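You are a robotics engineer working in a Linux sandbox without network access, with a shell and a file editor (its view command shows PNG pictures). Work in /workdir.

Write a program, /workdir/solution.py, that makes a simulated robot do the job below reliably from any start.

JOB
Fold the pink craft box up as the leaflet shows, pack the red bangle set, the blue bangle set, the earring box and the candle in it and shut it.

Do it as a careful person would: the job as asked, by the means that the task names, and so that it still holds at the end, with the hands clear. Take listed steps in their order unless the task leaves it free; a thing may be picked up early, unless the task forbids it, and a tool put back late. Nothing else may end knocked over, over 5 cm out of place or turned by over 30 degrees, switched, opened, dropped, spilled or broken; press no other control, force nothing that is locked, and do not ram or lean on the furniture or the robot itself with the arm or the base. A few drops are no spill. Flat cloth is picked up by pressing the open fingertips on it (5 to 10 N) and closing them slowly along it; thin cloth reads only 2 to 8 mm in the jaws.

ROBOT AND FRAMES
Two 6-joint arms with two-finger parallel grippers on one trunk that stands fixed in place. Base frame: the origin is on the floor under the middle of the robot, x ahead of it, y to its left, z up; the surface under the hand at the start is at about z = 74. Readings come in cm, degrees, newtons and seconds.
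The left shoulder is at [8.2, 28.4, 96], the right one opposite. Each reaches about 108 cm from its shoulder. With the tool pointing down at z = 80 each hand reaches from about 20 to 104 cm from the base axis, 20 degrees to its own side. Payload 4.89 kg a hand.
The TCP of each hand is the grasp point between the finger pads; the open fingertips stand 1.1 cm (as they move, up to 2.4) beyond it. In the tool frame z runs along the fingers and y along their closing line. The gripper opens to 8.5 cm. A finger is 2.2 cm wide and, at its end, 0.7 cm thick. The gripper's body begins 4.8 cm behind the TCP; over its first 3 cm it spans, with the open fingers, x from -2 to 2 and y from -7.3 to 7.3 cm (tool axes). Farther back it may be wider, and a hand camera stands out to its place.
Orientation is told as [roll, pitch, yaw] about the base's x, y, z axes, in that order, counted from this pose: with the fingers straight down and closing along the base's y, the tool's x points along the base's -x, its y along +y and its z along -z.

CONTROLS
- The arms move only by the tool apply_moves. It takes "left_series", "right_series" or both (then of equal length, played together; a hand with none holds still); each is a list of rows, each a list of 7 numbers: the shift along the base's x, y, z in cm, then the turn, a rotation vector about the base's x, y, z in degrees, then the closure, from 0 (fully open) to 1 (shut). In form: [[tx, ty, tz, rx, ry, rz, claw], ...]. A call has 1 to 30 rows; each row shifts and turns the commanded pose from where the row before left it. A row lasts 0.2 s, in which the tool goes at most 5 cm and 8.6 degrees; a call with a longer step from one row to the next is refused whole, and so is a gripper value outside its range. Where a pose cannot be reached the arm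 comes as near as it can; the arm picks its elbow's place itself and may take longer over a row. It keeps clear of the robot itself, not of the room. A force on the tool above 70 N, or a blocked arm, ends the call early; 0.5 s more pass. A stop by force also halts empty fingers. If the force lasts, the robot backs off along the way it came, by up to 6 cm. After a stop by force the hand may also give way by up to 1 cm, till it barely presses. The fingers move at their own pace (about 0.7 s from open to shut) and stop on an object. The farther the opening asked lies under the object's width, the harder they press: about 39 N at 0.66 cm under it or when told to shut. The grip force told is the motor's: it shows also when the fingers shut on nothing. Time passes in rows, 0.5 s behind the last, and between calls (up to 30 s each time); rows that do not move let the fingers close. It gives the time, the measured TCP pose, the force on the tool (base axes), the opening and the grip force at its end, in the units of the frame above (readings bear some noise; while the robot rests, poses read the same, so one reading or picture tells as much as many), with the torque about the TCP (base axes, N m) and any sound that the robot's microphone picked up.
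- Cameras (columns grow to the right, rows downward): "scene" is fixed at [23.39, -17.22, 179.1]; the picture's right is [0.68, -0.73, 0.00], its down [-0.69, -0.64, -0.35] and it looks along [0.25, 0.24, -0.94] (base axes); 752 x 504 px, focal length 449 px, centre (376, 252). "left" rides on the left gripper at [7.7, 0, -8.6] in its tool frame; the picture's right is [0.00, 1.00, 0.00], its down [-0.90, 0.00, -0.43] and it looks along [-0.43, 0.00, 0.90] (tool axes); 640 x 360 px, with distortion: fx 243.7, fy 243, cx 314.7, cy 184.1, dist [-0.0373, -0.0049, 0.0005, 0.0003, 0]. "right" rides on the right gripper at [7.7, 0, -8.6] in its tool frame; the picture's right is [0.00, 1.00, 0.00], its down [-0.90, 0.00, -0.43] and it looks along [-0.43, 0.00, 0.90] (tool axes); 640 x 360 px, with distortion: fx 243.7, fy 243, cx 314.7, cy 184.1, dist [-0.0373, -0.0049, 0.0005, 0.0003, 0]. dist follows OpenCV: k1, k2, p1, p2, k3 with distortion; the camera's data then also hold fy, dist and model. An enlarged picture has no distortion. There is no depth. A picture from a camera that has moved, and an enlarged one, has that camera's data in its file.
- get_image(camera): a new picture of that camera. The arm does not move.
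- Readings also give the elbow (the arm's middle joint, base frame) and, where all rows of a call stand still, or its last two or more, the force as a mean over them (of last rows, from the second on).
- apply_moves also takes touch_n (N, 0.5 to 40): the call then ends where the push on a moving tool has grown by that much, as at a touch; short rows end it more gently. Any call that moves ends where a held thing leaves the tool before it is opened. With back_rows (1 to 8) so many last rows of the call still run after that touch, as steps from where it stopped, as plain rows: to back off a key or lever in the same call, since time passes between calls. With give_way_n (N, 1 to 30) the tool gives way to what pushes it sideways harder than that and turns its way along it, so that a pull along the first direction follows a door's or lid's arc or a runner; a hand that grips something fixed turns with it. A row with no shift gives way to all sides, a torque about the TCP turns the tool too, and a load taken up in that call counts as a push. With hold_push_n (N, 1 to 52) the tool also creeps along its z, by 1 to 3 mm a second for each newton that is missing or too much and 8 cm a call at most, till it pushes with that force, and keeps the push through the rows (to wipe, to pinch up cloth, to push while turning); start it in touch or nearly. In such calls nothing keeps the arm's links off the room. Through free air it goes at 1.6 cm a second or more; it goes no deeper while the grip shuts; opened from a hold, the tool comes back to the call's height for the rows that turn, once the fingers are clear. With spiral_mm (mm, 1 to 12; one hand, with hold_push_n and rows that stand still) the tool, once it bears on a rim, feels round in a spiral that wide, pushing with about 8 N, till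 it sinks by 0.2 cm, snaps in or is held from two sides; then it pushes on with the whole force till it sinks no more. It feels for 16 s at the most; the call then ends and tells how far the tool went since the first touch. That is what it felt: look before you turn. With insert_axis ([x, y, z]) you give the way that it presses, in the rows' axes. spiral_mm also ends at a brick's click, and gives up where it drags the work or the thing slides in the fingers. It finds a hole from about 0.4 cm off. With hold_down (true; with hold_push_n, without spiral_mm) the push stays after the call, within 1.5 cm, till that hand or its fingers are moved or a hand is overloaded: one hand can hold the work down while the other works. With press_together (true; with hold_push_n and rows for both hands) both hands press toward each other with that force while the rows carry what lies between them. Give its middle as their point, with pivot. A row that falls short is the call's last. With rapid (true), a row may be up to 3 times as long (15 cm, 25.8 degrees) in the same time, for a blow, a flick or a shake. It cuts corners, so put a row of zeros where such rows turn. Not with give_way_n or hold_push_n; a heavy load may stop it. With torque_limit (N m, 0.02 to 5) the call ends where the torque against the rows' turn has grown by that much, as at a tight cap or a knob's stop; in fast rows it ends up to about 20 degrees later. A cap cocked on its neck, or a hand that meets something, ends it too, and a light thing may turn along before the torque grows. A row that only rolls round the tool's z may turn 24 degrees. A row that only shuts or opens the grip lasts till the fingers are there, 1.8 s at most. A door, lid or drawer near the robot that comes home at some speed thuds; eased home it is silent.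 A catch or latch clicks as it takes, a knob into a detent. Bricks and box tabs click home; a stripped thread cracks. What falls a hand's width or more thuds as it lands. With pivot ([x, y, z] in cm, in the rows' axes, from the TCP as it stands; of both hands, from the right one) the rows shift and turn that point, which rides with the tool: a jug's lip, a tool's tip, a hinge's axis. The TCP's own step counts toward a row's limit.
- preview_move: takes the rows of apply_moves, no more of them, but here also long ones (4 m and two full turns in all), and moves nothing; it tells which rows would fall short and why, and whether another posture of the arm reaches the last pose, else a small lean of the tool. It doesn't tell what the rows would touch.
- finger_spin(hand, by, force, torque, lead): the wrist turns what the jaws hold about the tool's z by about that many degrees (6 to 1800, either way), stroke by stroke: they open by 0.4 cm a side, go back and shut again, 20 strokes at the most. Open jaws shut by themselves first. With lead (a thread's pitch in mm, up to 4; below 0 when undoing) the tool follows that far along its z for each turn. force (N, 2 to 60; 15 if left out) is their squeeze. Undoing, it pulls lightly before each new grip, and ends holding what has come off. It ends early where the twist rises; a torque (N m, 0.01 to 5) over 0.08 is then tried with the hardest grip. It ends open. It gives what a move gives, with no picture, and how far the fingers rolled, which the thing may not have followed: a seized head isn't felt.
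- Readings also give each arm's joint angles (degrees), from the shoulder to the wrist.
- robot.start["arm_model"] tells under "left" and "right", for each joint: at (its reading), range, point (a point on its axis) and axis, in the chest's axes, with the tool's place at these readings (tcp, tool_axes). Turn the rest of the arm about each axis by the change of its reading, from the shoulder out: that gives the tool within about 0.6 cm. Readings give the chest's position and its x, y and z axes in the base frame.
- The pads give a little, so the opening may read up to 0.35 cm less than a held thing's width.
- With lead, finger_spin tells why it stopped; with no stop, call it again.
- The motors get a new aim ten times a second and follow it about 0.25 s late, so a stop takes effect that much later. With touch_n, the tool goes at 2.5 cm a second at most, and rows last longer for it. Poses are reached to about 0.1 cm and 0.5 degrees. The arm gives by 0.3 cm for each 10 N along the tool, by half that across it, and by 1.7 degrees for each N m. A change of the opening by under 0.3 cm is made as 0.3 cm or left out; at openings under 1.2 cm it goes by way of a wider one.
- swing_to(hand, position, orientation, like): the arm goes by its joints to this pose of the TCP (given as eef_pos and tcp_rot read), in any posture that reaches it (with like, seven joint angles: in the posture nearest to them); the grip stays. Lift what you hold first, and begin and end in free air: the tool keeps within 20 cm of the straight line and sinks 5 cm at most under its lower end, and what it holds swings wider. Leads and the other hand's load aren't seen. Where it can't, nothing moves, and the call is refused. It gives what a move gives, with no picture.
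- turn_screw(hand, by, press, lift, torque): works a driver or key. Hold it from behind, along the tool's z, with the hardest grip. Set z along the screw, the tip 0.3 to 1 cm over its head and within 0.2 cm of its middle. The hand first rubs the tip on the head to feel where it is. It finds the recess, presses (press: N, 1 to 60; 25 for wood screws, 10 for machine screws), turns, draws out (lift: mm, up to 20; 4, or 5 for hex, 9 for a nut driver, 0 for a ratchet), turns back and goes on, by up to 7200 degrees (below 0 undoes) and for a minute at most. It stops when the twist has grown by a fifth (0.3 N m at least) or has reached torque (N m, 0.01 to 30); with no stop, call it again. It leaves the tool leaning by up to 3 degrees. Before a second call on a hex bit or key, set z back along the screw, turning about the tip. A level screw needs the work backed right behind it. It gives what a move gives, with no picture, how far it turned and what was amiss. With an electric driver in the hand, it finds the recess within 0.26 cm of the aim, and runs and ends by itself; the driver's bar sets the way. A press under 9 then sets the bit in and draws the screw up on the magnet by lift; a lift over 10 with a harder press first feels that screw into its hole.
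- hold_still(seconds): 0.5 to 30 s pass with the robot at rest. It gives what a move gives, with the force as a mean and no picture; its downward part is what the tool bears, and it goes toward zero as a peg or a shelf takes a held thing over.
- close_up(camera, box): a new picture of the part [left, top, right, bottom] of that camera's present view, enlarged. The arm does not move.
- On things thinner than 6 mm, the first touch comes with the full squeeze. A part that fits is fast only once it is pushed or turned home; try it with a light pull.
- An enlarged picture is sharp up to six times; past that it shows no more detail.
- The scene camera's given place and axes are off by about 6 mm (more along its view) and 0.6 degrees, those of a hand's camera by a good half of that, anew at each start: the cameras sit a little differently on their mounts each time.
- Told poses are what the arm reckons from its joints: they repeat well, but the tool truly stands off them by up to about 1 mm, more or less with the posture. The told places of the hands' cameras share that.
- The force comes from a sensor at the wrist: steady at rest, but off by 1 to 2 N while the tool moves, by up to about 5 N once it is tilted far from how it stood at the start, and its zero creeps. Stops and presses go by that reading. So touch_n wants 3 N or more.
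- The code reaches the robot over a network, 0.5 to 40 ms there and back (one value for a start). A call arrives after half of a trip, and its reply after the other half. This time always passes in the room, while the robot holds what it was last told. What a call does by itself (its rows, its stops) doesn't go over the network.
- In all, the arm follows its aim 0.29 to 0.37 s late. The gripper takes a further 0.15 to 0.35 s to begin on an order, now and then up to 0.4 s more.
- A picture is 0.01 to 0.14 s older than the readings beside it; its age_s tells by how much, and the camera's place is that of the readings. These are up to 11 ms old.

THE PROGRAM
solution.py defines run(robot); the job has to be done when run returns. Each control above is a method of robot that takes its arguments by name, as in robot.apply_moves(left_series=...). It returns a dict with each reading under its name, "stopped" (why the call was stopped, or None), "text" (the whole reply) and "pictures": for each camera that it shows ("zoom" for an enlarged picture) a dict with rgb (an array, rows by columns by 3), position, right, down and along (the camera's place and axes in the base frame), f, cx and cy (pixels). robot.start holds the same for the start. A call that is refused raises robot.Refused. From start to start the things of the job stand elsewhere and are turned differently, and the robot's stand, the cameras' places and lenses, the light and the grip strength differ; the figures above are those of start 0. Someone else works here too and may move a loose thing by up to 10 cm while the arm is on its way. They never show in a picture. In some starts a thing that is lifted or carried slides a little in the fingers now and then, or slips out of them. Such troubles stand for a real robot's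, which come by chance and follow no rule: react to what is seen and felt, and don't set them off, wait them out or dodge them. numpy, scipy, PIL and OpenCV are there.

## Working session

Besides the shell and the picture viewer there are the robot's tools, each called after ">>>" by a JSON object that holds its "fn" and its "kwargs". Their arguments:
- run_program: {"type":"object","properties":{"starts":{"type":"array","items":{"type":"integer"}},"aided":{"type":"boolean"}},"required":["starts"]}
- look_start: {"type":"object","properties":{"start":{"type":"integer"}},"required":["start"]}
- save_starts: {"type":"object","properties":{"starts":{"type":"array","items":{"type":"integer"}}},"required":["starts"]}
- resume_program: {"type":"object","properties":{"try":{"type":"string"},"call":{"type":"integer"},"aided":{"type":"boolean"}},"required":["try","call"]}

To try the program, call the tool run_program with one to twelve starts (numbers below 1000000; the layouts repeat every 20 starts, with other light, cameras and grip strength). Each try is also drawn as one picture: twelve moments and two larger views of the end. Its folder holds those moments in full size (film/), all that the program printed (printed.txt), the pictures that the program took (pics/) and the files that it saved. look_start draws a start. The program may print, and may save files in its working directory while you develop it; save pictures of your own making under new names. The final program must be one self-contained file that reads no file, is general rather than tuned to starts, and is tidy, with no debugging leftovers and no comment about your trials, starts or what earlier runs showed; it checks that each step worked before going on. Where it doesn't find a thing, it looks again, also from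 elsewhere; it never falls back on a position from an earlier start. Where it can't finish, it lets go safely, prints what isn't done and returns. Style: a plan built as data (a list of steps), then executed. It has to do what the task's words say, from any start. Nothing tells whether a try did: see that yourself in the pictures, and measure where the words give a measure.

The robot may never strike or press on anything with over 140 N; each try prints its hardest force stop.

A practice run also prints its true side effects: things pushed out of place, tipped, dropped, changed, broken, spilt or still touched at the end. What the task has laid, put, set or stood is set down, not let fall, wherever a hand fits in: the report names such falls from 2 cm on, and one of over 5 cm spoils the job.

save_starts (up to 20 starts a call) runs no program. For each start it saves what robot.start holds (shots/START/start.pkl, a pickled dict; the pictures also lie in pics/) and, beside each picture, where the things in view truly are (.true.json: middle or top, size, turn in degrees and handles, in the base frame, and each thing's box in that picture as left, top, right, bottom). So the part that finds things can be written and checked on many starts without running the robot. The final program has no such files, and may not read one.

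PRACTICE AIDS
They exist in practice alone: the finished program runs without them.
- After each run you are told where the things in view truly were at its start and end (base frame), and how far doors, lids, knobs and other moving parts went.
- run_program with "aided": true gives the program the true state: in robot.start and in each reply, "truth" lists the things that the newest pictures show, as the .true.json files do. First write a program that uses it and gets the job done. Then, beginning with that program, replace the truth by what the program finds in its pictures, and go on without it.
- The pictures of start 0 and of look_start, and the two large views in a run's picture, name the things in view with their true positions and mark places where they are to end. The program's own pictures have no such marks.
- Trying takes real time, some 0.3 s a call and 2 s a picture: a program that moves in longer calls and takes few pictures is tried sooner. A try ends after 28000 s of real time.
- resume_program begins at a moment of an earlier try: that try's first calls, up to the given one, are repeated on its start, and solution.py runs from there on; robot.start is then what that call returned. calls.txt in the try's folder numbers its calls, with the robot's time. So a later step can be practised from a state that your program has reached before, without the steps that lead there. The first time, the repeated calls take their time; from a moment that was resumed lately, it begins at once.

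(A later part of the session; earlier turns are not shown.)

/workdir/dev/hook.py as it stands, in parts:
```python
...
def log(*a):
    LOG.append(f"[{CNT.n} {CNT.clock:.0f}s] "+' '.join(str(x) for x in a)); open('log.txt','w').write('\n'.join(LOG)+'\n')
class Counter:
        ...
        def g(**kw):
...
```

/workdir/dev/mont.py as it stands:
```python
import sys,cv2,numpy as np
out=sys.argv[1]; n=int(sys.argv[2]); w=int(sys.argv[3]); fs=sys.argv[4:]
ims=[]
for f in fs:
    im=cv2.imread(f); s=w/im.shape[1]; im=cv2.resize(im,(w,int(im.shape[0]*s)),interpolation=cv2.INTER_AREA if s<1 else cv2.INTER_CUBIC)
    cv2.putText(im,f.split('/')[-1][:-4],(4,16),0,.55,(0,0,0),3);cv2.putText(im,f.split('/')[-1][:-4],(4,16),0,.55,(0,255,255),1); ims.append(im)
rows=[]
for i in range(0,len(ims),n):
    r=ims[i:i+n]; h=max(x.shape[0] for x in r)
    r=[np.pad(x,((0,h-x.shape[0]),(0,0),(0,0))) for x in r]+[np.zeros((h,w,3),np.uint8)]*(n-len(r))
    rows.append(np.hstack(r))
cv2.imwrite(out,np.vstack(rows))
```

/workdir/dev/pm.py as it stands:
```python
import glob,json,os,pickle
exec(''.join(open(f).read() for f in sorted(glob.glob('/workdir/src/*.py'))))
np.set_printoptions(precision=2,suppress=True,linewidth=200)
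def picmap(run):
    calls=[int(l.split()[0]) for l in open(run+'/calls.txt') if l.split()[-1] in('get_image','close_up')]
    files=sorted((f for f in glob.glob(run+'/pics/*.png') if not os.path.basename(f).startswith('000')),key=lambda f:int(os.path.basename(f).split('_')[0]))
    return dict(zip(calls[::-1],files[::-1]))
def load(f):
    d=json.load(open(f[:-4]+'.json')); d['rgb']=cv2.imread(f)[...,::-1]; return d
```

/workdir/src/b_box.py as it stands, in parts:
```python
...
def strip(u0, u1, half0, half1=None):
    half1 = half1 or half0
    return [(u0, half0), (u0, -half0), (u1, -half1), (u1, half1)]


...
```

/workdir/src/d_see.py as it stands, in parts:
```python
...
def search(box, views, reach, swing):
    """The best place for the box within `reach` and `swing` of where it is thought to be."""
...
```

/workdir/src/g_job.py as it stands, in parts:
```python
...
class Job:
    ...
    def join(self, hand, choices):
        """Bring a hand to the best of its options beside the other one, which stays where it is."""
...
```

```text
truly, at the start (base frame, cm): pink craft box middle [44.6, 8.8, 74.1], turned -129.0 degrees; bangle set middle [31.4, 25.5, 74.9], turned -123.0 degrees; pink craft box inside top [44.7, 8.7, 74.3], turned -129.0 degrees; bangle set middle [53.5, -24.3, 74.9], turned -10.0 degrees; earring box middle [52.2, 26.4, 74.9], turned -78.0 degrees; candle middle [34.9, -19.0, 74.9], turned 169.0 degrees; pink craft box left front ear middle [43.6, 23.0, 74.1], turned to -0.0 degrees (shut 90.0, open 0.0); pink craft box left side middle [51.1, 16.9, 74.1], turned to 0.0 degrees (shut 90.0, open 0.0); pink craft box left back ear middle [58.4, 11.0, 74.1], turned to 0.0 degrees (shut 90.0, open 0.0); pearl coil middle [55.6, -33.4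, 74.5], turned 170.0 degrees; pink craft box lid flap middle [65.4, -8.1, 74.1], turned to 0.0 degrees (shut 90.0, open 0.0); pink craft box right lid wing middle [53.1, -10.2, 74.1], turned to 0.0 degrees (shut 90.0, open 0.0); pearl coil middle [49.0, -33.4, 74.5], turned 40.0 degrees; pearl coil middle [55.6, -40.0, 74.5], turned -80.0 degrees; pink craft box front wall middle [37.2, 14.7, 74.1], turned to -0.0 degrees (shut 90.0, open 0.0); pink craft box lid middle [58.8, -2.7, 74.1], turned to 0.0 degrees (shut 90.0, open 0.0)
truly, at the end (base frame, cm): pink craft box middle [42.1, 11.8, 74.1], turned -128.0 degrees; pearl coil middle [42.4, -33.4, 74.5], turned 110.0 degrees; pearl coil middle [35.8, -33.4, 74.5], turned -50.0 degrees; pearl coil middle [49.0, -33.4, 74.5], turned 40.0 degrees; pearl coil middle [42.4, -40.0, 74.5], turned 5.0 degrees; pearl coil middle [35.8, -40.0, 74.5], turned 80.0 degrees; pearl coil middle [49.0, -40.0, 74.5], turned -150.0 degrees; pink craft box wall top middle [36.7, 16.1, 78.6], turned to 90.9 degrees (shut 90.0, open 0.0); pink craft box left side middle [47.2, 18.2, 76.4], turned to 89.7 degrees (shut 90.0, open 0.0); pearl coil middle [55.6, -33.4, 74.5], turned 170.0 degrees; pearl coil middle [55.6, -40.0, 74.5], turned -80.0 degrees; pink craft box front wall middle [36.5, 16.3, 76.4], turned to 89.4 degrees (shut 90.0, open 0.0); pink craft box inner wall middle [37.0, 15.8, 76.4], turned to 88.2 degrees (shut 90.0, open 0.0); pink craft box lid flap middle [37.4, 15.6, 76.2], turned to 84.2 degrees (shut 90.0, open 0.0); pink craft box lid middle [42.6, 11.4, 78.3], turned to 95.4 degrees (shut 90.0, open 0.0); gluing board middle [46.8, -53.0, 75.5], turned -90.0 degrees
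truly, parts that move: pink craft box left front ear turns from 90 (shut) to 0 (open) degrees: -0 at the start, -7.8 to 126.7 on the way, 89.6 at the end; pink craft box left side turns from 90 (shut) to 0 (open) degrees: 0 at the start, 0 to 138.5 on the way, 89.7 at the end; pink craft box left back ear turns from 90 (shut) to 0 (open) degrees: 0 at the start, -7.8 to 152.6 on the way, 89.5 at the end; pink craft box lid flap turns from 90 (shut) to 0 (open) degrees: 0 at the start, 0 to 112.7 on the way, 84.2 at the end; pink craft box right lid wing turns from 90 (shut) to 0 (open) degrees: 0 at the start, 0 to 171.3 on the way, 93.1 at the end; pink craft box front wall turns from 90 (shut) to 0 (open) degrees: -0 at the start, -0.1 to 90.8 on the way, 89.4 at the end; pink craft box lid turns from 90 (shut) to 0 (open) degrees: 0 at the start, -0.2 to 95.4 on the way, 95.4 at the end; pink craft box inner wall turns from 90 (shut) to 0 (open) degrees: 0 at the start, 0 to 133.6 on the way, 88.2 at the end
The box is folded, packed and shut.

start 35: the program ran to its end; ended at 593 s after 341 calls; force stops 0; side effects: none; picture: runs/048_start35/film.png
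truly, at the start (base frame, cm): pink craft box middle [49.8, 5.3, 74.1], turned -88.0 degrees; bangle set middle [55.4, 24.5, 74.9], turned 65.0 degrees; pink craft box inside top [50.0, 5.3, 74.3], turned -88.0 degrees; bangle set middle [58.6, -15.5, 74.9], turned 103.0 degrees; earring box middle [34.5, 22.5, 74.9], turned -76.0 degrees; candle middle [37.0, -16.7, 74.9], turned 38.0 degrees; pearl coil middle [60.6, -38.4, 74.5], turned 170.0 degrees; pink craft box left lid wing middle [68.1, 15.3, 74.1], turned to 0.0 degrees (shut 90.0, open 0.0); pink craft box left back ear middle [58.9, 16.0, 74.1], turned to 0.0 degrees (shut 90.0, open 0.0); pearl coil middle [54.0, -38.4, 74.5], turned 40.0 degrees; pearl coil middle [60.6, -45.0, 74.5], turned -80.0 degrees; pearl coil middle [54.0, -45.0, 74.5], turned -150.0 degrees; pink craft box left side middle [49.5, 15.7, 74.1], turned to 0.0 degrees (shut 90.0, open 0.0); pearl coil middle [47.4, -38.4, 74.5], turned 110.0 degrees; pink craft box right lid wing middle [68.7, -3.5, 74.1], turned to 0.0 degrees (shut 90.0, open 0.0); pink craft box right back ear middle [59.5, -4.8, 74.1], turned to 0.0 degrees (shut 90.0, open 0.0)
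truly, at the end (base frame, cm): pink craft box middle [46.3, 5.4, 74.1], turned -88.0 degrees; pink craft box inside top [46.5, 5.4, 74.3], turned -88.0 degrees; pearl coil middle [40.8, -38.4, 74.5], turned -50.0 degrees; pearl coil middle [47.4, -38.4, 74.5], turned 110.0 degrees; pearl coil middle [40.8, -45.0, 74.5], turned 80.0 degrees; pearl coil middle [54.0, -38.4, 74.5], turned 40.0 degrees; pearl coil middle [47.4, -45.0, 74.5], turned 5.0 degrees; pearl coil middle [54.0, -45.0, 74.5], turned -150.0 degrees; pink craft box left side middle [46.0, 13.6, 76.4], turned to 89.6 degrees (shut 90.0, open 0.0); pearl coil middle [60.6, -38.4, 74.5], turned 170.0 degrees; pink craft box left front ear middle [39.3, 10.5, 76.4], turned to 89.6 degrees (shut 90.0, open 0.0); pearl coil middle [60.6, -45.0, 74.5], turned -80.0 degrees; pink craft box wall top middle [39.5, 5.2, 78.6], turned to 90.9 degrees (shut 90.0, open 0.0); pink craft box lid middle [47.0, 5.4, 78.3], turned to 95.1 degrees (shut 90.0, open 0.0); pink craft box inner wall middle [39.8, 5.2, 76.4], turned to 88.2 degrees (shut 90.0, open 0.0); pink craft box front wall middle [39.1, 5.2, 76.4], turned to 89.4 degrees (shut 90.0, open 0.0)
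truly, parts that move: pink craft box left lid wing turns from 90 (shut) to 0 (open) degrees: 0 at the start, 0 to 171.5 on the way, 93.5 at the end; pink craft box left back ear turns from 90 (shut) to 0 (open) degrees: 0 at the start, -10.3 to 153.9 on the way, 89.5 at the end; pink craft box left side turns from 90 (shut) to 0 (open) degrees: 0 at the start, 0 to 139.6 on the way, 89.6 at the end; pink craft box right lid wing turns from 90 (shut) to 0 (open) degrees: 0 at the start, 0 to 172 on the way, 94.4 at the end; pink craft box right back ear turns from 90 (shut) to 0 (open) degrees: 0 at the start, -10.7 to 155.2 on the way, 89.5 at the end; pink craft box left front ear turns from 90 (shut) to 0 (open) degrees: -0 at the start, -10.3 to 128.6 on the way, 89.6 at the end; pink craft box front wall turns from 90 (shut) to 0 (open) degrees: -0 at the start, -0 to 90.8 on the way, 89.4 at the end; pink craft box wall top turns from 90 (shut) to 0 (open) degrees: -0 at the start, -0 to 94.4 on the way, 90.9 at the end
The box is folded, packed and shut.

start 36: the program ran to its end; ended at 602 s after 339 calls; force stops 0; side effects: none; picture: runs/048_start36/film.png
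truly, at the start (base frame, cm): pink craft box middle [45.7, 5.5, 74.1], turned -120.0 degrees; bangle set middle [57.6, 28.0, 74.9], turned -134.0 degrees; pink craft box inside top [45.8, 5.4, 74.3], turned -120.0 degrees; bangle set middle [57.7, -22.4, 74.9], turned 147.0 degrees; earring box middle [40.9, 27.3, 74.9], turned 85.0 degrees; candle middle [41.0, -14.9, 74.9], turned 43.0 degrees; pink craft box right lid wing middle [57.1, -11.9, 74.1], turned to 0.0 degrees (shut 90.0, open 0.0); pink craft box right back ear middle [48.6, -8.2, 74.1], turned to 0.0 degrees (shut 90.0, open 0.0); pink craft box lid middle [61.6, -3.6, 74.1], turned to -0.0 degrees (shut 90.0, open 0.0); pink craft box back wall middle [53.9, 0.8, 74.1], turned to -0.0 degrees (shut 90.0, open 0.0); pink craft box lid flap middle [68.9, -7.8, 74.1], turned to 0.0 degrees (shut 90.0, open 0.0); pearl coil middle [54.0, -33.4, 74.5], turned 40.0 degrees; pink craft box right side middle [40.5, -3.6, 74.1], turned to 0.0 degrees (shut 90.0, open 0.0); pearl coil middle [47.4, -33.4, 74.5], turned 110.0 degrees; pearl coil middle [60.6, -33.4, 74.5], turned 170.0 degrees; pink craft box left side middle [50.9, 14.5, 74.1], turned to 0.0 degrees (shut 90.0, open 0.0)
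truly, at the end (base frame, cm): pearl coil middle [40.8, -33.4, 74.5], turned -50.0 degrees; pearl coil middle [47.4, -33.4, 74.5], turned 110.0 degrees; pearl coil middle [40.8, -40.0, 74.5], turned 80.0 degrees; pearl coil middle [47.4, -40.0, 74.5], turned 5.0 degrees; pearl coil middle [54.0, -33.4, 74.5], turned 40.0 degrees; pearl coil middle [54.0, -40.0, 74.5], turned -150.0 degrees; pink craft box left side middle [47.0, 14.5, 76.4], turned to 90.2 degrees (shut 90.0, open 0.0); pink craft box left lid wing middle [47.2, 13.8, 76.7], turned to 92.9 degrees (shut 90.0, open 0.0); pink craft box wall top middle [36.9, 11.2, 78.6], turned to 92.3 degrees (shut 90.0, open 0.0); pearl coil middle [60.6, -33.4, 74.5], turned 170.0 degrees; pearl coil middle [60.6, -40.0, 74.5], turned -80.0 degrees; pink craft box front wall middle [36.6, 11.4, 76.4], turned to 89.4 degrees (shut 90.0, open 0.0); pink craft box inner wall middle [37.3, 11.0, 76.4], turned to 86.8 degrees (shut 90.0, open 0.0); gluing board middle [51.8, -53.0, 75.5], turned -90.0 degrees; pink craft box lid middle [43.4, 7.2, 78.4], turned to 94.8 degrees (shut 90.0, open 0.0); pink craft box back wall middle [48.9, 3.8, 76.4], turned to 87.3 degrees (shut 90.0, open 0.0)
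truly, parts that move: pink craft box right lid wing turns from 90 (shut) to 0 (open) degrees: 0 at the start, 0 to 172 on the way, 94.3 at the end; pink craft box right back ear turns from 90 (shut) to 0 (open) degrees: 0 at the start, -11.5 to 153.2 on the way, 89.6 at the end; pink craft box lid turns from 90 (shut) to 0 (open) degrees: -0 at the start, -0.3 to 94.8 on the way, 94.8 at the end; pink craft box back wall turns from 90 (shut) to 0 (open) degrees: -0 at the start, -0.9 to 91 on the way, 87.3 at the end; pink craft box lid flap turns from 90 (shut) to 0 (open) degrees: 0 at the start, 0 to 114.7 on the way, 84.7 at the end; pink craft box right side turns from 90 (shut) to 0 (open) degrees: 0 at the start, 0 to 140.2 on the way, 90.3 at the end; pink craft box left side turns from 90 (shut) to 0 (open) degrees: 0 at the start, 0 to 139.1 on the way, 90.2 at the end; pink craft box left front ear turns from 90 (shut) to 0 (open) degrees: -0 at the start, -9.1 to 129.2 on the way, 89.6 at the end
The box is folded, packed and shut.

start 37: the program ran to its end; ended at 585 s after 349 calls; force stops 0; side effects: none; picture: runs/048_start37/film.png
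truly, at the start (base frame, cm): pink craft box middle [37.4, -8.1, 74.1], turned -110.0 degrees; bangle set middle [31.6, 13.9, 74.9], turned -52.0 degrees; pink craft box inside top [37.6, -8.2, 74.3], turned -110.0 degrees; bangle set middle [36.2, -28.9, 74.9], turned 6.0 degrees; earring box middle [50.7, 11.0, 74.9], turned -63.0 degrees; candle middle [50.7, -39.5, 74.9], turned -81.0 degrees; pink craft box right lid wing middle [51.7, -23.3, 74.1], turned to 0.0 degrees (shut 90.0, open 0.0); pearl coil middle [50.6, -48.4, 74.5], turned 170.0 degrees; pearl coil middle [44.0, -48.4, 74.5], turned 40.0 degrees; pink craft box right back ear middle [42.7, -21.1, 74.1], turned to 0.0 degrees (shut 90.0, open 0.0); pink craft box lid flap middle [62.6, -17.2, 74.1], turned to 0.0 degrees (shut 90.0, open 0.0); pink craft box lid middle [54.7, -14.3, 74.1], turned to 0.0 degrees (shut 90.0, open 0.0); pearl coil middle [50.6, -55.0, 74.5], turned -80.0 degrees; pearl coil middle [37.4, -48.4, 74.5], turned 110.0 degrees; pink craft box left back ear middle [49.8, -1.5, 74.1], turned to 0.0 degrees (shut 90.0, open 0.0); pearl coil middle [44.0, -55.0, 74.5], turned -150.0 degrees
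truly, at the end (base frame, cm): pink craft box inside top [34.6, -7.4, 74.3], turned -110.0 degrees; pearl coil middle [44.0, -48.4, 74.5], turned 40.0 degrees; pearl coil middle [37.4, -48.4, 74.5], turned 110.0 degrees; pearl coil middle [50.6, -48.4, 74.5], turned 170.0 degrees; pink craft box right lid wing middle [32.3, -14.6, 76.6], turned to 94.0 degrees (shut 90.0, open 0.0); pink craft box right side middle [31.6, -15.0, 76.4], turned to 89.9 degrees (shut 90.0, open 0.0); pearl coil middle [30.8, -48.4, 74.5], turned -50.0 degrees; pink craft box back wall middle [41.2, -9.8, 76.4], turned to 87.4 degrees (shut 90.0, open 0.0); pearl coil middle [44.0, -55.0, 74.5], turned -150.0 degrees; pearl coil middle [37.4, -55.0, 74.5], turned 5.0 degrees; pink craft box lid middle [35.1, -7.6, 78.3], turned to 95.2 degrees (shut 90.0, open 0.0); pearl coil middle [50.6, -55.0, 74.5], turned -80.0 degrees; pearl coil middle [30.8, -55.0, 74.5], turned 80.0 degrees; pink craft box wall top middle [28.0, -5.0, 78.7], turned to 90.6 degrees (shut 90.0, open 0.0); pink craft box lid flap middle [28.8, -5.3, 76.2], turned to 84.3 degrees (shut 90.0, open 0.0); pink craft box inner wall middle [28.3, -5.1, 76.4], turned to 88.5 degrees (shut 90.0, open 0.0)
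truly, parts that move: pink craft box right lid wing turns from 90 (shut) to 0 (open) degrees: 0 at the start, 0 to 172 on the way, 94 at the end; pink craft box right back ear turns from 90 (shut) to 0 (open) degrees: 0 at the start, -13.6 to 152.9 on the way, 89.4 at the end; pink craft box lid flap turns from 90 (shut) to 0 (open) degrees: 0 at the start, 0 to 113.4 on the way, 84.3 at the end; pink craft box lid turns from 90 (shut) to 0 (open) degrees: 0 at the start, -0.2 to 95.2 on the way, 95.2 at the end; pink craft box left back ear turns from 90 (shut) to 0 (open) degrees: 0 at the start, -9.6 to 151.8 on the way, 89.4 at the end; pink craft box back wall turns from 90 (shut) to 0 (open) degrees: -0 at the start, -0.6 to 91 on the way, 87.4 at the end; pink craft box right side turns from 90 (shut) to 0 (open) degrees: 0 at the start, 0 to 141.2 on the way, 89.9 at the end; pink craft box left side turns from 90 (shut) to 0 (open) degrees: 0 at the start, 0 to 139.3 on the way, 90.1 at the end
The box is folded, packed and shut.

start 38: the program ran to its end; ended at 586 s after 382 calls; force stops 0; side effects: none; picture: runs/048_start38/film.png
truly, at the start (base frame, cm): pink craft box middle [37.6, 5.6, 74.1], turned -121.0 degrees; bangle set middle [27.3, 27.2, 74.9], turned -147.0 degrees; pink craft box inside top [37.8, 5.5, 74.3], turned -121.0 degrees; bangle set middle [45.9, -25.1, 74.9], turned -2.0 degrees; earring box middle [47.1, 28.0, 74.9], turned 50.0 degrees; candle middle [29.9, -17.0, 74.9], turned 104.0 degrees; pink craft box lid flap middle [60.6, -8.1, 74.1], turned to 0.0 degrees (shut 90.0, open 0.0); craft box leaflet middle [79.7, 3.1, 87.3], turned -90.0 degrees; pink craft box left back ear middle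 [51.0, 9.7, 74.1], turned to 0.0 degrees (shut 90.0, open 0.0); pink craft box left side middle [43.0, 14.5, 74.1], turned to 0.0 degrees (shut 90.0, open 0.0); pink craft box lid middle [53.4, -3.8, 74.1], turned to 0.0 degrees (shut 90.0, open 0.0); pink craft box right lid wing middle [48.8, -12.0, 74.1], turned to 0.0 degrees (shut 90.0, open 0.0); pink craft box left front ear middle [34.6, 19.4, 74.1], turned to -0.0 degrees (shut 90.0, open 0.0); pink craft box left lid wing middle [58.4, 4.1, 74.1], turned to 0.0 degrees (shut 90.0, open 0.0); pearl coil middle [50.6, -33.4, 74.5], turned 170.0 degrees; pink craft box back wall middle [45.7, 0.7, 74.1], turned to -0.0 degrees (shut 90.0, open 0.0)
truly, at the end (base frame, cm): pink craft box middle [31.0, 10.6, 74.1], turned -116.0 degrees; bangle set middle [30.5, 14.6, 75.2], turned -145.0 degrees; pink craft box inside top [31.1, 10.5, 74.3], turned -116.0 degrees; bangle set middle [31.7, 6.2, 75.2], turned -2.0 degrees; earring box middle [35.5, 12.2, 75.2], turned 64.0 degrees; candle middle [27.1, 8.4, 75.2], turned 104.0 degrees; pink craft box lid flap middle [43.3, 4.5, 91.3], turned to 58.5 degrees (shut 90.0, open 0.0); pink craft box wall top middle [24.8, 13.6, 78.6], turned to 92.3 degrees (shut 90.0, open 0.0); pink craft box lid middle [42.2, 5.1, 83.7], turned to 22.4 degrees (shut 90.0, open 0.0); pink craft box front wall middle [24.5, 13.7, 76.4], turned to 89.4 degrees (shut 90.0, open 0.0); pink craft box inner wall middle [25.2, 13.4, 76.4], turned to 86.7 degrees (shut 90.0, open 0.0); pink craft box left lid wing middle [44.2, 12.5, 84.6], turned to 94.0 degrees (shut 90.0, open 0.0); pink craft box right lid wing middle [37.5, -1.1, 84.6], turned to 94.3 degrees (shut 90.0, open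 0.0); pink craft box left side middle [34.5, 17.9, 76.4], turned to 90.4 degrees (shut 90.0, open 0.0); pink craft box right side middle [27.4, 3.3, 76.4], turned to 90.8 degrees (shut 90.0, open 0.0); pink craft box left back ear middle [39.6, 12.5, 76.4], turned to 87.6 degrees (shut 90.0, open 0.0)
truly, parts that move: pink craft box lid flap turns from 90 (shut) to 0 (open) degrees: 0 at the start, 0 to 114 on the way, 58.5 at the end; pink craft box left back ear turns from 90 (shut) to 0 (open) degrees: 0 at the start, -9.4 to 153.3 on the way, 87.6 at the end; pink craft box left side turns from 90 (shut) to 0 (open) degrees: 0 at the start, 0 to 139.2 on the way, 90.4 at the end; pink craft box lid turns from 90 (shut) to 0 (open) degrees: 0 at the start, -0.2 to 49.7 on the way, 22.4 at the end; pink craft box right lid wing turns from 90 (shut) to 0 (open) degrees: 0 at the start, 0 to 172 on the way, 94.3 at the end; pink craft box left front ear turns from 90 (shut) to 0 (open) degrees: -0 at the start, -9.4 to 126.4 on the way, 89.6 at the end; pink craft box left lid wing turns from 90 (shut) to 0 (open) degrees: 0 at the start, 0 to 172 on the way, 94 at the end; pink craft box back wall turns from 90 (shut) to 0 (open) degrees: -0 at the start, -0.6 to 90.6 on the way, 90.6 at the end
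shut the lid: the lid does not stay shut
shut the lid: there is no room for the hands
shut the lid: there is no room for the hands
shut the lid: there is no room for the hands
shut the lid: there is no room for the hands
Not done: shut the lid; take the hands away

start 39: the program ran to its end; ended at 599 s after 349 calls; force stops 0; side effects: none; picture: runs/048_start39/film.png
truly, at the start (base frame, cm): pink craft box middle [56.6, -2.5, 74.1], turned -65.0 degrees; bangle set middle [47.0, 13.7, 74.9], turned -46.0 degrees; pink craft box inside top [56.7, -2.4, 74.3], turned -65.0 degrees; bangle set middle [73.6, -16.3, 74.9], turned 116.0 degrees; earring box middle [55.9, 25.8, 74.9], turned -96.0 degrees; candle middle [59.9, -23.3, 74.9], turned 17.0 degrees; pink craft box right front ear middle [52.3, -16.0, 74.1], turned to -0.0 degrees (shut 90.0, open 0.0); pink craft box right side middle [61.0, -11.9, 74.1], turned to 0.0 degrees (shut 90.0, open 0.0); pink craft box right back ear middle [69.5, -7.8, 74.1], turned to 0.0 degrees (shut 90.0, open 0.0); craft box leaflet middle [84.8, 28.2, 87.3], turned -45.0 degrees; pink craft box front wall middle [48.1, -6.5, 74.1], turned to -0.0 degrees (shut 90.0, open 0.0); pink craft box wall top middle [45.7, -7.6, 74.1], turned to -0.0 degrees (shut 90.0, open 0.0); pearl coil middle [77.2, -33.7, 74.5], turned -5.0 degrees; pink craft box inner wall middle [43.4, -8.7, 74.1], turned to 0.0 degrees (shut 90.0, open 0.0); pearl coil middle [81.9, -29.0, 74.5], turned 155.0 degrees; pink craft box left lid wing middle [69.4, 14.0, 74.1], turned to 0.0 degrees (shut 90.0, open 0.0)
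truly, at the end (base frame, cm): pink craft box middle [53.6, -4.4, 74.1], turned -65.0 degrees; pink craft box right front ear middle [49.6, -12.1, 76.4], turned to 89.6 degrees (shut 90.0, open 0.0); pink craft box wall top middle [47.4, -7.3, 78.7], turned to 88.5 degrees (shut 90.0, open 0.0); pink craft box right side middle [57.0, -11.8, 76.4], turned to 89.5 degrees (shut 90.0, open 0.0); pink craft box front wall middle [47.1, -7.4, 76.4], turned to 89.3 degrees (shut 90.0, open 0.0); pink craft box right lid wing middle [57.1, -11.1, 76.7], turned to 92.8 degrees (shut 90.0, open 0.0); pink craft box inner wall middle [47.7, -7.1, 76.5], turned to 90.6 degrees (shut 90.0, open 0.0); pink craft box lid flap middle [48.1, -7.0, 76.3], turned to 86.6 degrees (shut 90.0, open 0.0); pink craft box lid middle [54.1, -4.1, 78.4], turned to 93.4 degrees (shut 90.0, open 0.0); pink craft box left side middle [50.1, 3.0, 76.4], turned to 89.4 degrees (shut 90.0, open 0.0); pearl coil middle [77.2, -33.7, 74.5], turned -5.0 degrees; pink craft box back wall middle [60.1, -1.3, 76.4], turned to 89.1 degrees (shut 90.0, open 0.0); craft box leaflet middle [84.8, 28.2, 87.3], turned -45.0 degrees
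truly, parts that move: pink craft box right front ear turns from 90 (shut) to 0 (open) degrees: -0 at the start, -8.1 to 126.3 on the way, 89.6 at the end; pink craft box right side turns from 90 (shut) to 0 (open) degrees: 0 at the start, 0 to 138.6 on the way, 89.5 at the end; pink craft box right back ear turns from 90 (shut) to 0 (open) degrees: 0 at the start, -8 to 151.8 on the way, 89.5 at the end; pink craft box front wall turns from 90 (shut) to 0 (open) degrees: -0 at the start, -0 to 90.8 on the way, 89.3 at the end; pink craft box wall top turns from 90 (shut) to 0 (open) degrees: -0 at the start, -0 to 91.4 on the way, 88.5 at the end; pink craft box inner wall turns from 90 (shut) to 0 (open) degrees: 0 at the start, 0 to 136.2 on the way, 90.6 at the end; pink craft box left lid wing turns from 90 (shut) to 0 (open) degrees: 0 at the start, 0 to 172 on the way, 93.8 at the end; pink craft box back wall turns from 90 (shut) to 0 (open) degrees: -0 at the start, -0.6 to 91.1 on the way, 89.1 at the end
The box is folded, packed and shut.
```

```bash
cd /workdir; sed -n '/STEP 9/,$p' runs/048_start28/log.txt | grep -v "  mv" | head -22 | cut -c1-260; echo; sed -n '/STEP 22/,$p' runs/048_start38/log.txt | head -40 | cut -c1-230
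```

```text
[157 281s] STEP 9 fold the back wall real 536
[157 281s]  plan r [-5.49  0.    9.41 -5.    0.   90.    6.  ] l [ 22.18   0.     8.8   30.     0.   -90.     0.  ] 2.0s
[162 290s]  look [] [46.19 10.14  8.08] err [-0.01  0.06 -0.02] fw=90/89 wt=90/93 iw=90/86 ls=90/90 lfe=90/90 lbe=86 rs=90/90 rfe=90/90 rbe=86
[168 308s] TEXT right hand out of reach, approached as far as the arm can: row 14 (row 14: the arm would meet the other arm; short by 0.8 cm and 0.0 degrees)
[172 310s]  look ['floor'] [46.24 10.15  8.07] err [0.23 0.04 0.02] floor=37 fw=90/89 wt=90/93 iw=90/86 bw=37 ls=90/90 lfe=90/90 lbe=87 rs=90/90 rfe=90/90 rbe=87
[172 310s] STEP 10 fold the right wing real 579
[172 310s]  plan r [19.5  -9.4   8.58  0.   -4.5   0.    6.  ] l [ 19.5    3.81   8.78   0.    20.   -90.     0.  ] 0.8s
[179 319s]  look [] [46.24 10.15  8.07] err [14.13 -1.77  5.51] floor=37 fw=90 wt=90/93 iw=90/86 bw=37/37 ls=90/90 lfe=90 lbe=87/87 rs=90/90 rfe=90/90 rbe=87/87
[179 319s] TROUBLE the box is not seen where it should be
[185 322s]  look ['floor', 'rw'] [46.24 10.15  8.07] err [14.13 -1.77  5.51] floor=37 fw=90 wt=90/93 iw=90 bw=37/37 ls=90/90 lfe=90 lbe=87/87 rs=90/90 rfe=90/90 rbe=87/87
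[185 322s] STEP 10 fold the right wing real 609
[185 322s]  plan r [19.5  -9.4   8.58  0.   -4.5   0.    6.  ] l [ 19.5    3.81   8.78   0.    20.   -90.     0.  ] 2.2s
[191 328s]  look [] [46.24 10.15  8.07] err [14.13 -1.77  5.51] floor=37 fw=90 wt=90/93 iw=90 bw=37/37 ls=90/90 lfe=90 lbe=87/87 rs=90/90 rfe=90/90 rbe=87/87
[191 328s] TROUBLE the box is not seen where it should be
[197 331s]  look ['floor', 'rw'] [46.24 10.15  8.07] err [14.13 -1.77  5.51] floor=37 fw=90 wt=90/93 iw=90 bw=37/37 ls=90/90 lfe=90 lbe=87/87 rs=90/90 rfe=90/90 rbe=87/87
[197 331s] STEP 10 fold the right wing real 630
[197 331s]  plan r [19.5  -9.4   8.58  0.   -4.5   0.    6.  ] l [ 19.5    3.81   8.78   0.    20.   -90.     0.  ] 1.9s
[203 337s]  look [] [46.24 10.15  8.07] err [14.13 -1.77  5.51] floor=37 fw=90 wt=90/93 iw=90 bw=37/37 ls=90/90 lfe=90 lbe=87/87 rs=90/90 rfe=90/90 rbe=87/87
[203 337s] TROUBLE the box is not seen where it should be
[209 340s]  look ['floor', 'rw'] [46.24 10.15  8.07] err [14.13 -1.77  5.51] floor=37 fw=90 wt=90/93 iw=90 bw=37/37 ls=90/90 lfe=90 lbe=87/87 rs=90/90 rfe=90/90 rbe=87/87
[209 340s] STEP 10 fold the right wing real 651
[209 340s]  plan r [19.5  -9.4   8.58  0.   -4.5   0.    6.  ] l [ 19.5    3.81   8.78   0.    20.   -90.     0.  ] 1.2s

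[329 534s] STEP 22 shut the lid real 953
[329 534s]  plan r [24.52  0.   17.16 15.    0.   90.    0.  ] l [ -9.89   0.     9.61 -20.     0.     0.     8.52] 0.0s
[330 538s]    mv r 14 [24.54  0.02 17.09] F [-1.47  0.5   0.  ] w 0.0 24.1
[331 540s]    mv l 5 [-9.9  -0.02  9.64] F [-0.85 -0.31 -0.3 ] w 8.47 0.1
[334 540s]  look [] [ 34.05   9.14 -25.81] err [ 0.07  0.07 -0.02] fw=90/89 wt=90/93 iw=90/86 bw=34 flap=58/59 ls=90/90 lfe=90/90 lbe=87 lw=93 rs=90/91 rfe=90/90 rbe=89 rw=94/94
[335 541s] TEXT left hand out of reach, approached as far as the arm can: row 4 (row 4: the arm would meet the robot's body; short by 0.5 cm and 0.0 degrees)
[335 541s]    mv l 6 [-9.75  0.04  6.06] F [-0.5  -0.35  0.1 ] w 8.47 0.1
[336 546s]    mv r 19 [ 9.72 -0.06 16.64] F [-0.39  0.81 -1.  ] w 0.0 23.9
[337 552s]    mv r 30 [ 6.34 -0.06  8.64] F [-0.3   0.63 -0.3 ] w 0.0 24.4
[338 554s]    mv r 6 [ 4.1  -0.04  8.62] F [2.82 0.14 0.7 ] w 0.0 23.5
[339 555s] TEXT left hand out of reach, approached as far as the arm can: row 1 (row 1: the arm would meet the robot's body; short by 0.6 cm and 0.0 degrees)
[339 555s]    mv l 19 [-9.75  0.07  6.16] F [-2.42 -0.5   3.  ] w 8.53 1.2
[340 556s] TEXT left hand out of reach, approached as far as the arm can: row 1 (row 1: the arm would meet the robot's body; short by 0.3 cm and 0.0 degrees)
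[340 556s]    mv l 8 [-9.75  0.07  6.16] F [-2.42 -0.06  3.1 ] w 8.53 0.8
[340 556s]    mv r 8 [ 3.99 -0.05  8.57] F [ 1.87 -0.65  2.4 ] w 0.0 23.7
[341 556s] TEXT left hand out of reach, approached as far as the arm can: row 1 (row 1: the arm would meet the robot's body; short by 0.5 cm and 0.0 degrees)
[341 556s]    mv l 12 [-9.75  0.07  6.16] F [-2.42 -0.06  2.9 ] w 8.53 0.8
[342 560s]    mv r 14 [3.67 0.07 7.89] F [ 0.8  -0.28 11.8 ] w 0.0 23.4
[343 564s]    mv r 18 [25.05 -0.02 17.88] F [-0.58  0.28 -0.4 ] w 0.0 24.1
[344 565s] TEXT left hand out of reach, approached as far as the arm can: row 1 (row 1: the arm would meet the robot's body; short by 1.2 cm and 0.0 degrees)
[344 565s]    mv l 1 [-9.76  0.06  6.16] F [-2.51 -0.1   3.3 ] w 8.53 1.5
[345 567s]    mv l 5 [-9.81  0.06 16.07] F [-0.54 -0.04 -0.7 ] w 8.47 0.1
[349 567s]  look ['lid'] [ 30.91  10.58 -26.49] err [0.06 0.03 0.41] fw=90/89 wt=90/92 iw=90/87 bw=53 lid=15/22 flap=63/58 ls=90/90 lfe=90/90 lbe=87/88 lw=94/94 rs=90/91 rfe=90/90 rbe=89/89 rw=95/94
[349 567s] TROUBLE the lid does not stay shut
[350 570s]    mv l 2 [-6.36  0.03 19.05] F [-0.54  0.4  -0.8 ] w 8.47 0.0
[351 571s]    mv r 2 [28.5   0.38 20.79] F [-0.98  0.85 -0.5 ] w 0.0 23.8
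[354 571s]  look ['lid', 'flap'] [ 30.88  10.51 -26.25] err [0.06 0.12 0.17] fw=90/89 wt=90/92 iw=90/87 bw=48 lid=22/22 flap=59/58 ls=90/90 lfe=90 lbe=87/88 lw=93/94 rs=90/91 rfe=90 rbe=89 rw=95/94
[356 571s]  gift red bangle set 0 [-2.06  3.59] 0.66 err [0.12 0.05] z 75.2 tilt 0  [355, 356]
[356 571s]  gift red bangle set 0.3 [-2.31  3.57] 0.65 err [-0.11  0.14] z 75.2 tilt 0  [355, 356]
[356 571s]  gift blue bangle set 0 [ 3.02 -3.69] 0.58 err [ 0.26 -0.34] z 75.2 tilt 0  [355, 356]
[356 571s]  gift blue bangle set 0.3 [ 2.75 -3.64] 0.58 err [ 0.03 -0.18] z 75.2 tilt 0  [355, 356]
[356 571s]  gift earring box 0 [3.95 3.56] 0.88 err [ 0.49 -0.25] z 75.2 tilt 0 -5.5 [355, 356]
[356 571s]  gift earring box 0.3 [3.55 3.5 ] 0.87 err [ 0.11 -0.12] z 75.2 tilt 0 -3.4 [355, 356]
[356 571s]  gift candle 0 [-2.54 -3.69] 0.58 err [-0.13 -0.08] z 75.2 tilt 0  [355, 356]
[356 571s]  gift candle 0.3 [-2.73 -3.64] 0.55 err [-0.28  0.05] z 75.2 tilt 0  [355, 356]
[356 571s] STEP 22 shut the lid real 1042
[356 571s] TROUBLE there is no room for the hands
[357 574s]    mv l 2 [-6.35  0.15 22.07] F [-0.85 -0.31 -0.9 ] w 8.47 0.1
[358 575s]    mv r 2 [28.49  0.36 23.8 ] F [-1.43  0.41 -0.3 ] w 0.0 23.4
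[361 575s]  look ['lid', 'flap'] [ 30.85  10.54 -26.3 ] err [0.1  0.1  0.22] fw=90/89 wt=90/92 iw=90/87 bw=47 lid=22/22 flap=59/58 ls=90/90 lfe=90 lbe=87/88 lw=94/94 rs=90/91 rfe=90 rbe=89 rw=94/94
```

```bash
cd /workdir && cat > dev/jumps.py <<'E'
import re,glob,sys,numpy as np
for run in sorted(sum((glob.glob(f'runs/{r}_start*') for r in sys.argv[1:]),[])):
    last=None; step=''; g={}; out=[]
    for l in open(run+'/log.txt'):
        if 'STEP' in l: step=l.split('STEP')[1].split(' real')[0]
        m=re.search(r'look \[.*?\] \[(.*?)\] err',l)
        if m:
            p=np.array(m[1].split(),float)
            if last is not None and (np.hypot(*(p-last)[:2])>2.5 or abs(p-last)[2]>5) and 'make room' not in step: out.append(f'BOX {step} {(p-last).round(1)}')
            last=p
        if 'TROUBLE' in l and len(out)<6: out.append(step+':'+l.split('TROUBLE')[1].strip())
        if 'TEXT' in l and 'heard: click' not in l and len(out)<6: out.append(step+':'+l.split('TEXT')[1].strip()[:6]+l[-75:].strip())
        if 'STOP' in l and 'left the tool' not in l: out.append(step+':'+l.strip()[:80])
        if ' plan ' in l and 'pack the' in step: g[step]=g.get(step,0)+1
    print(run[5:],*out,{k:v for k,v in g.items() if v>2} or '',sep='\n    ' if out else ' ')
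E
python dev/jumps.py 040 048
```

```text
040_start0
     10 fold the left wing:the left wing rests at 70 degrees
    
040_start1
     15 pack the earring box:the fingers missed the earring box
    {' 15 pack the earring box': 3}
040_start10
     9 fold the right wing:the right wing rests at 71 degrees
    
040_start2
     10 fold the left wing:the left wing rests at 70 degrees
     18 see that the blue bangle set is still in:something is in the way of the fingers at the blue bangle set
    {' 15 pack the earring box': 3}
040_start4
     10 fold the left wing:the left wing rests at 70 degrees
    
040_start6
     9 fold the right wing:the right wing rests at 70 degrees
     21 shut the lid:[339 569s] STOP stopped in row 7 (left hand): the force on the tool passed its l
     21 shut the lid:stopped in row 7 (left hand): the force on the tool passed its limit at 71 N (the readings are from after the stop)
    BOX  21 shut the lid [-3.7 -2.3  0.4]
    BOX  21 shut the lid [-2.4 -1.6  0.5]
     21 shut the lid:the lid does not stay shut
     21 shut the lid:[386 630s] STOP stopped in row 7 (left hand): the force on the tool passed its l
    BOX  21 shut the lid [-4.6 -3.   0.9]
    {' 14 pack the blue bangle set': 3}
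040_start7
     17 see that the red bangle set is still in:there is no room for the hands
    
040_start9 
048_start23
     6 raise the front wall:the inner wall is not between the fingers
     6 raise the front wall:the inner wall is not between the fingers
     6 raise the front wall:the inner wall is not between the fingers
    {' 14 pack the red bangle set': 3}
048_start25 
048_start28
     9 fold the back wall:right row 14: the arm would meet the other arm; short by 0.8 cm and 0.0 degrees)
     10 fold the right wing:the box is not seen where it should be
     10 fold the right wing:the box is not seen where it should be
     10 fold the right wing:the box is not seen where it should be
     10 fold the right wing:the box is not seen where it should be
     10 fold the right wing:the box is not seen where it should be
    
048_start31 
048_start32 
048_start33
     7 roll the inner wall over and lock its tabs:the inner wall does not come down
    
048_start34 
048_start35 
048_start36 
048_start37 
048_start38
     22 shut the lid:left hw 4: the arm would meet the robot's body; short by 0.5 cm and 0.0 degrees)
     22 shut the lid:left hw 1: the arm would meet the robot's body; short by 0.6 cm and 0.0 degrees)
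     22 shut the lid:left hw 1: the arm would meet the robot's body; short by 0.3 cm and 0.0 degrees)
     22 shut the lid:left hw 1: the arm would meet the robot's body; short by 0.5 cm and 0.0 degrees)
     22 shut the lid:left hw 1: the arm would meet the robot's body; short by 1.2 cm and 0.0 degrees)
    BOX  22 shut the lid [-3.1  1.4 -0.7]
    
048_start39 
```

```bash
cd /workdir && sed -n '/STEP 9/,$p' runs/048_start28/log.txt | sed -n '1,24p' | cut -c1-150; cat > /tmp/t.py <<'E'
exec(open('dev/pm.py').read())
pm=picmap('runs/048_start28'); fs=[pm[c] for c in sorted(pm) if 169<c<180]; print(fs)
os.system('python dev/mont.py /tmp/a.png 3 500 '+' '.join(fs))
E
python /tmp/t.py
```

```text
[157 281s] STEP 9 fold the back wall real 536
[157 281s]  plan r [-5.49  0.    9.41 -5.    0.   90.    6.  ] l [ 22.18   0.     8.8   30.     0.   -90.     0.  ] 2.0s
[158 289s]    mv l 18 [22.22 -0.08  8.83] F [-0.03 -0.2   0.9 ] w 0.0 17.2
[159 290s]    mv r 3 [-5.48  0.02  9.43] F [ 0.18 -0.84  0.3 ] w 5.99 0.2
[162 290s]  look [] [46.19 10.14  8.08] err [-0.01  0.06 -0.02] fw=90/89 wt=90/93 iw=90/86 ls=90/90 lfe=90/90 lbe=86 rs=90/90 rfe=90/90 rbe=86
[163 292s]    mv l 6 [22.25  0.05  3.25] F [-0.31 -0.76  0.9 ] w 0.0 17.2
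[164 294s]    mv l 6 [22.31  0.05  2.34] F [-5.19  1.14 34.5 ] w 0.0 17.1
[165 296s]    mv r 4 [-5.57 -0.06  4.44] F [-0.11 -0.08  0.3 ] w 5.99 0.0
[166 298s]    mv r 7 [-4.32  0.04  4.42] F [-9.3 -0.8  1.6] w 6.21 5.2
[167 304s]    mv r 28 [12.13  0.04 16.81] F [-1.05 -0.26  4.1 ] w 6.24 1.0
[168 308s] TEXT right hand out of reach, approached as far as the arm can: row 14 (row 14: the arm would meet the other arm; short by 0.8 cm and 0.0 d
[168 308s]    mv r 16 [-1.41  0.01 15.13] F [ 0.34 -0.45 -0.1 ] w 5.99 0.1
[169 310s]    mv l 4 [22.23  0.05  9.37] F [-0.21 -0.78  0.4 ] w 0.0 16.9
[172 310s]  look ['floor'] [46.24 10.15  8.07] err [0.23 0.04 0.02] floor=37 fw=90/89 wt=90/93 iw=90/86 bw=37 ls=90/90 lfe=90/90 lbe=87 rs=90/90 rfe=9
[172 310s] STEP 10 fold the right wing real 579
[172 310s]  plan r [19.5  -9.4   8.58  0.   -4.5   0.    6.  ] l [ 19.5    3.81   8.78   0.    20.   -90.     0.  ] 0.8s
[173 316s]    mv r 14 [19.54 -9.38  4.98] F [ 0.2  -0.74 -0.4 ] w 5.99 0.1
[174 317s]    mv r 2 [19.5  -9.41  8.6 ] F [ 0.08 -0.11 -0.7 ] w 5.99 0.2
[175 319s]    mv l 7 [19.49  3.81  8.76] F [ 1.15 -0.47  0.8 ] w 0.0 16.8
[179 319s]  look [] [46.24 10.15  8.07] err [14.13 -1.77  5.51] floor=37 fw=90 wt=90/93 iw=90/86 bw=37/37 ls=90/90 lfe=90 lbe=87/87 rs=90/90 rfe=90/90
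[179 319s] TROUBLE the box is not seen where it should be
[180 321s]    mv l 2 [19.46  3.8  11.75] F [ 1.03 -0.55  0.6 ] w 0.0 17.2
[181 322s]    mv r 2 [19.54 -9.39 11.66] F [ 0.47 -0.27 -0.8 ] w 5.99 0.1
[185 322s]  look ['floor', 'rw'] [46.24 10.15  8.07] err [14.13 -1.77  5.51] floor=37 fw=90 wt=90/93 iw=90 bw=37/37 ls=90/90 lfe=90 lbe=87/87 rs=90/90
['runs/048_start28/pics/203_left.png', 'runs/048_start28/pics/204_right.png', 'runs/048_start28/pics/205_zoom.png', 'runs/048_start28/pics/210_left.png', 'runs/048_start28/pics/211_right.png', 'runs/048_start28/pics/212_scene.png', 'runs/048_start28/pics/213_zoom.png']
```

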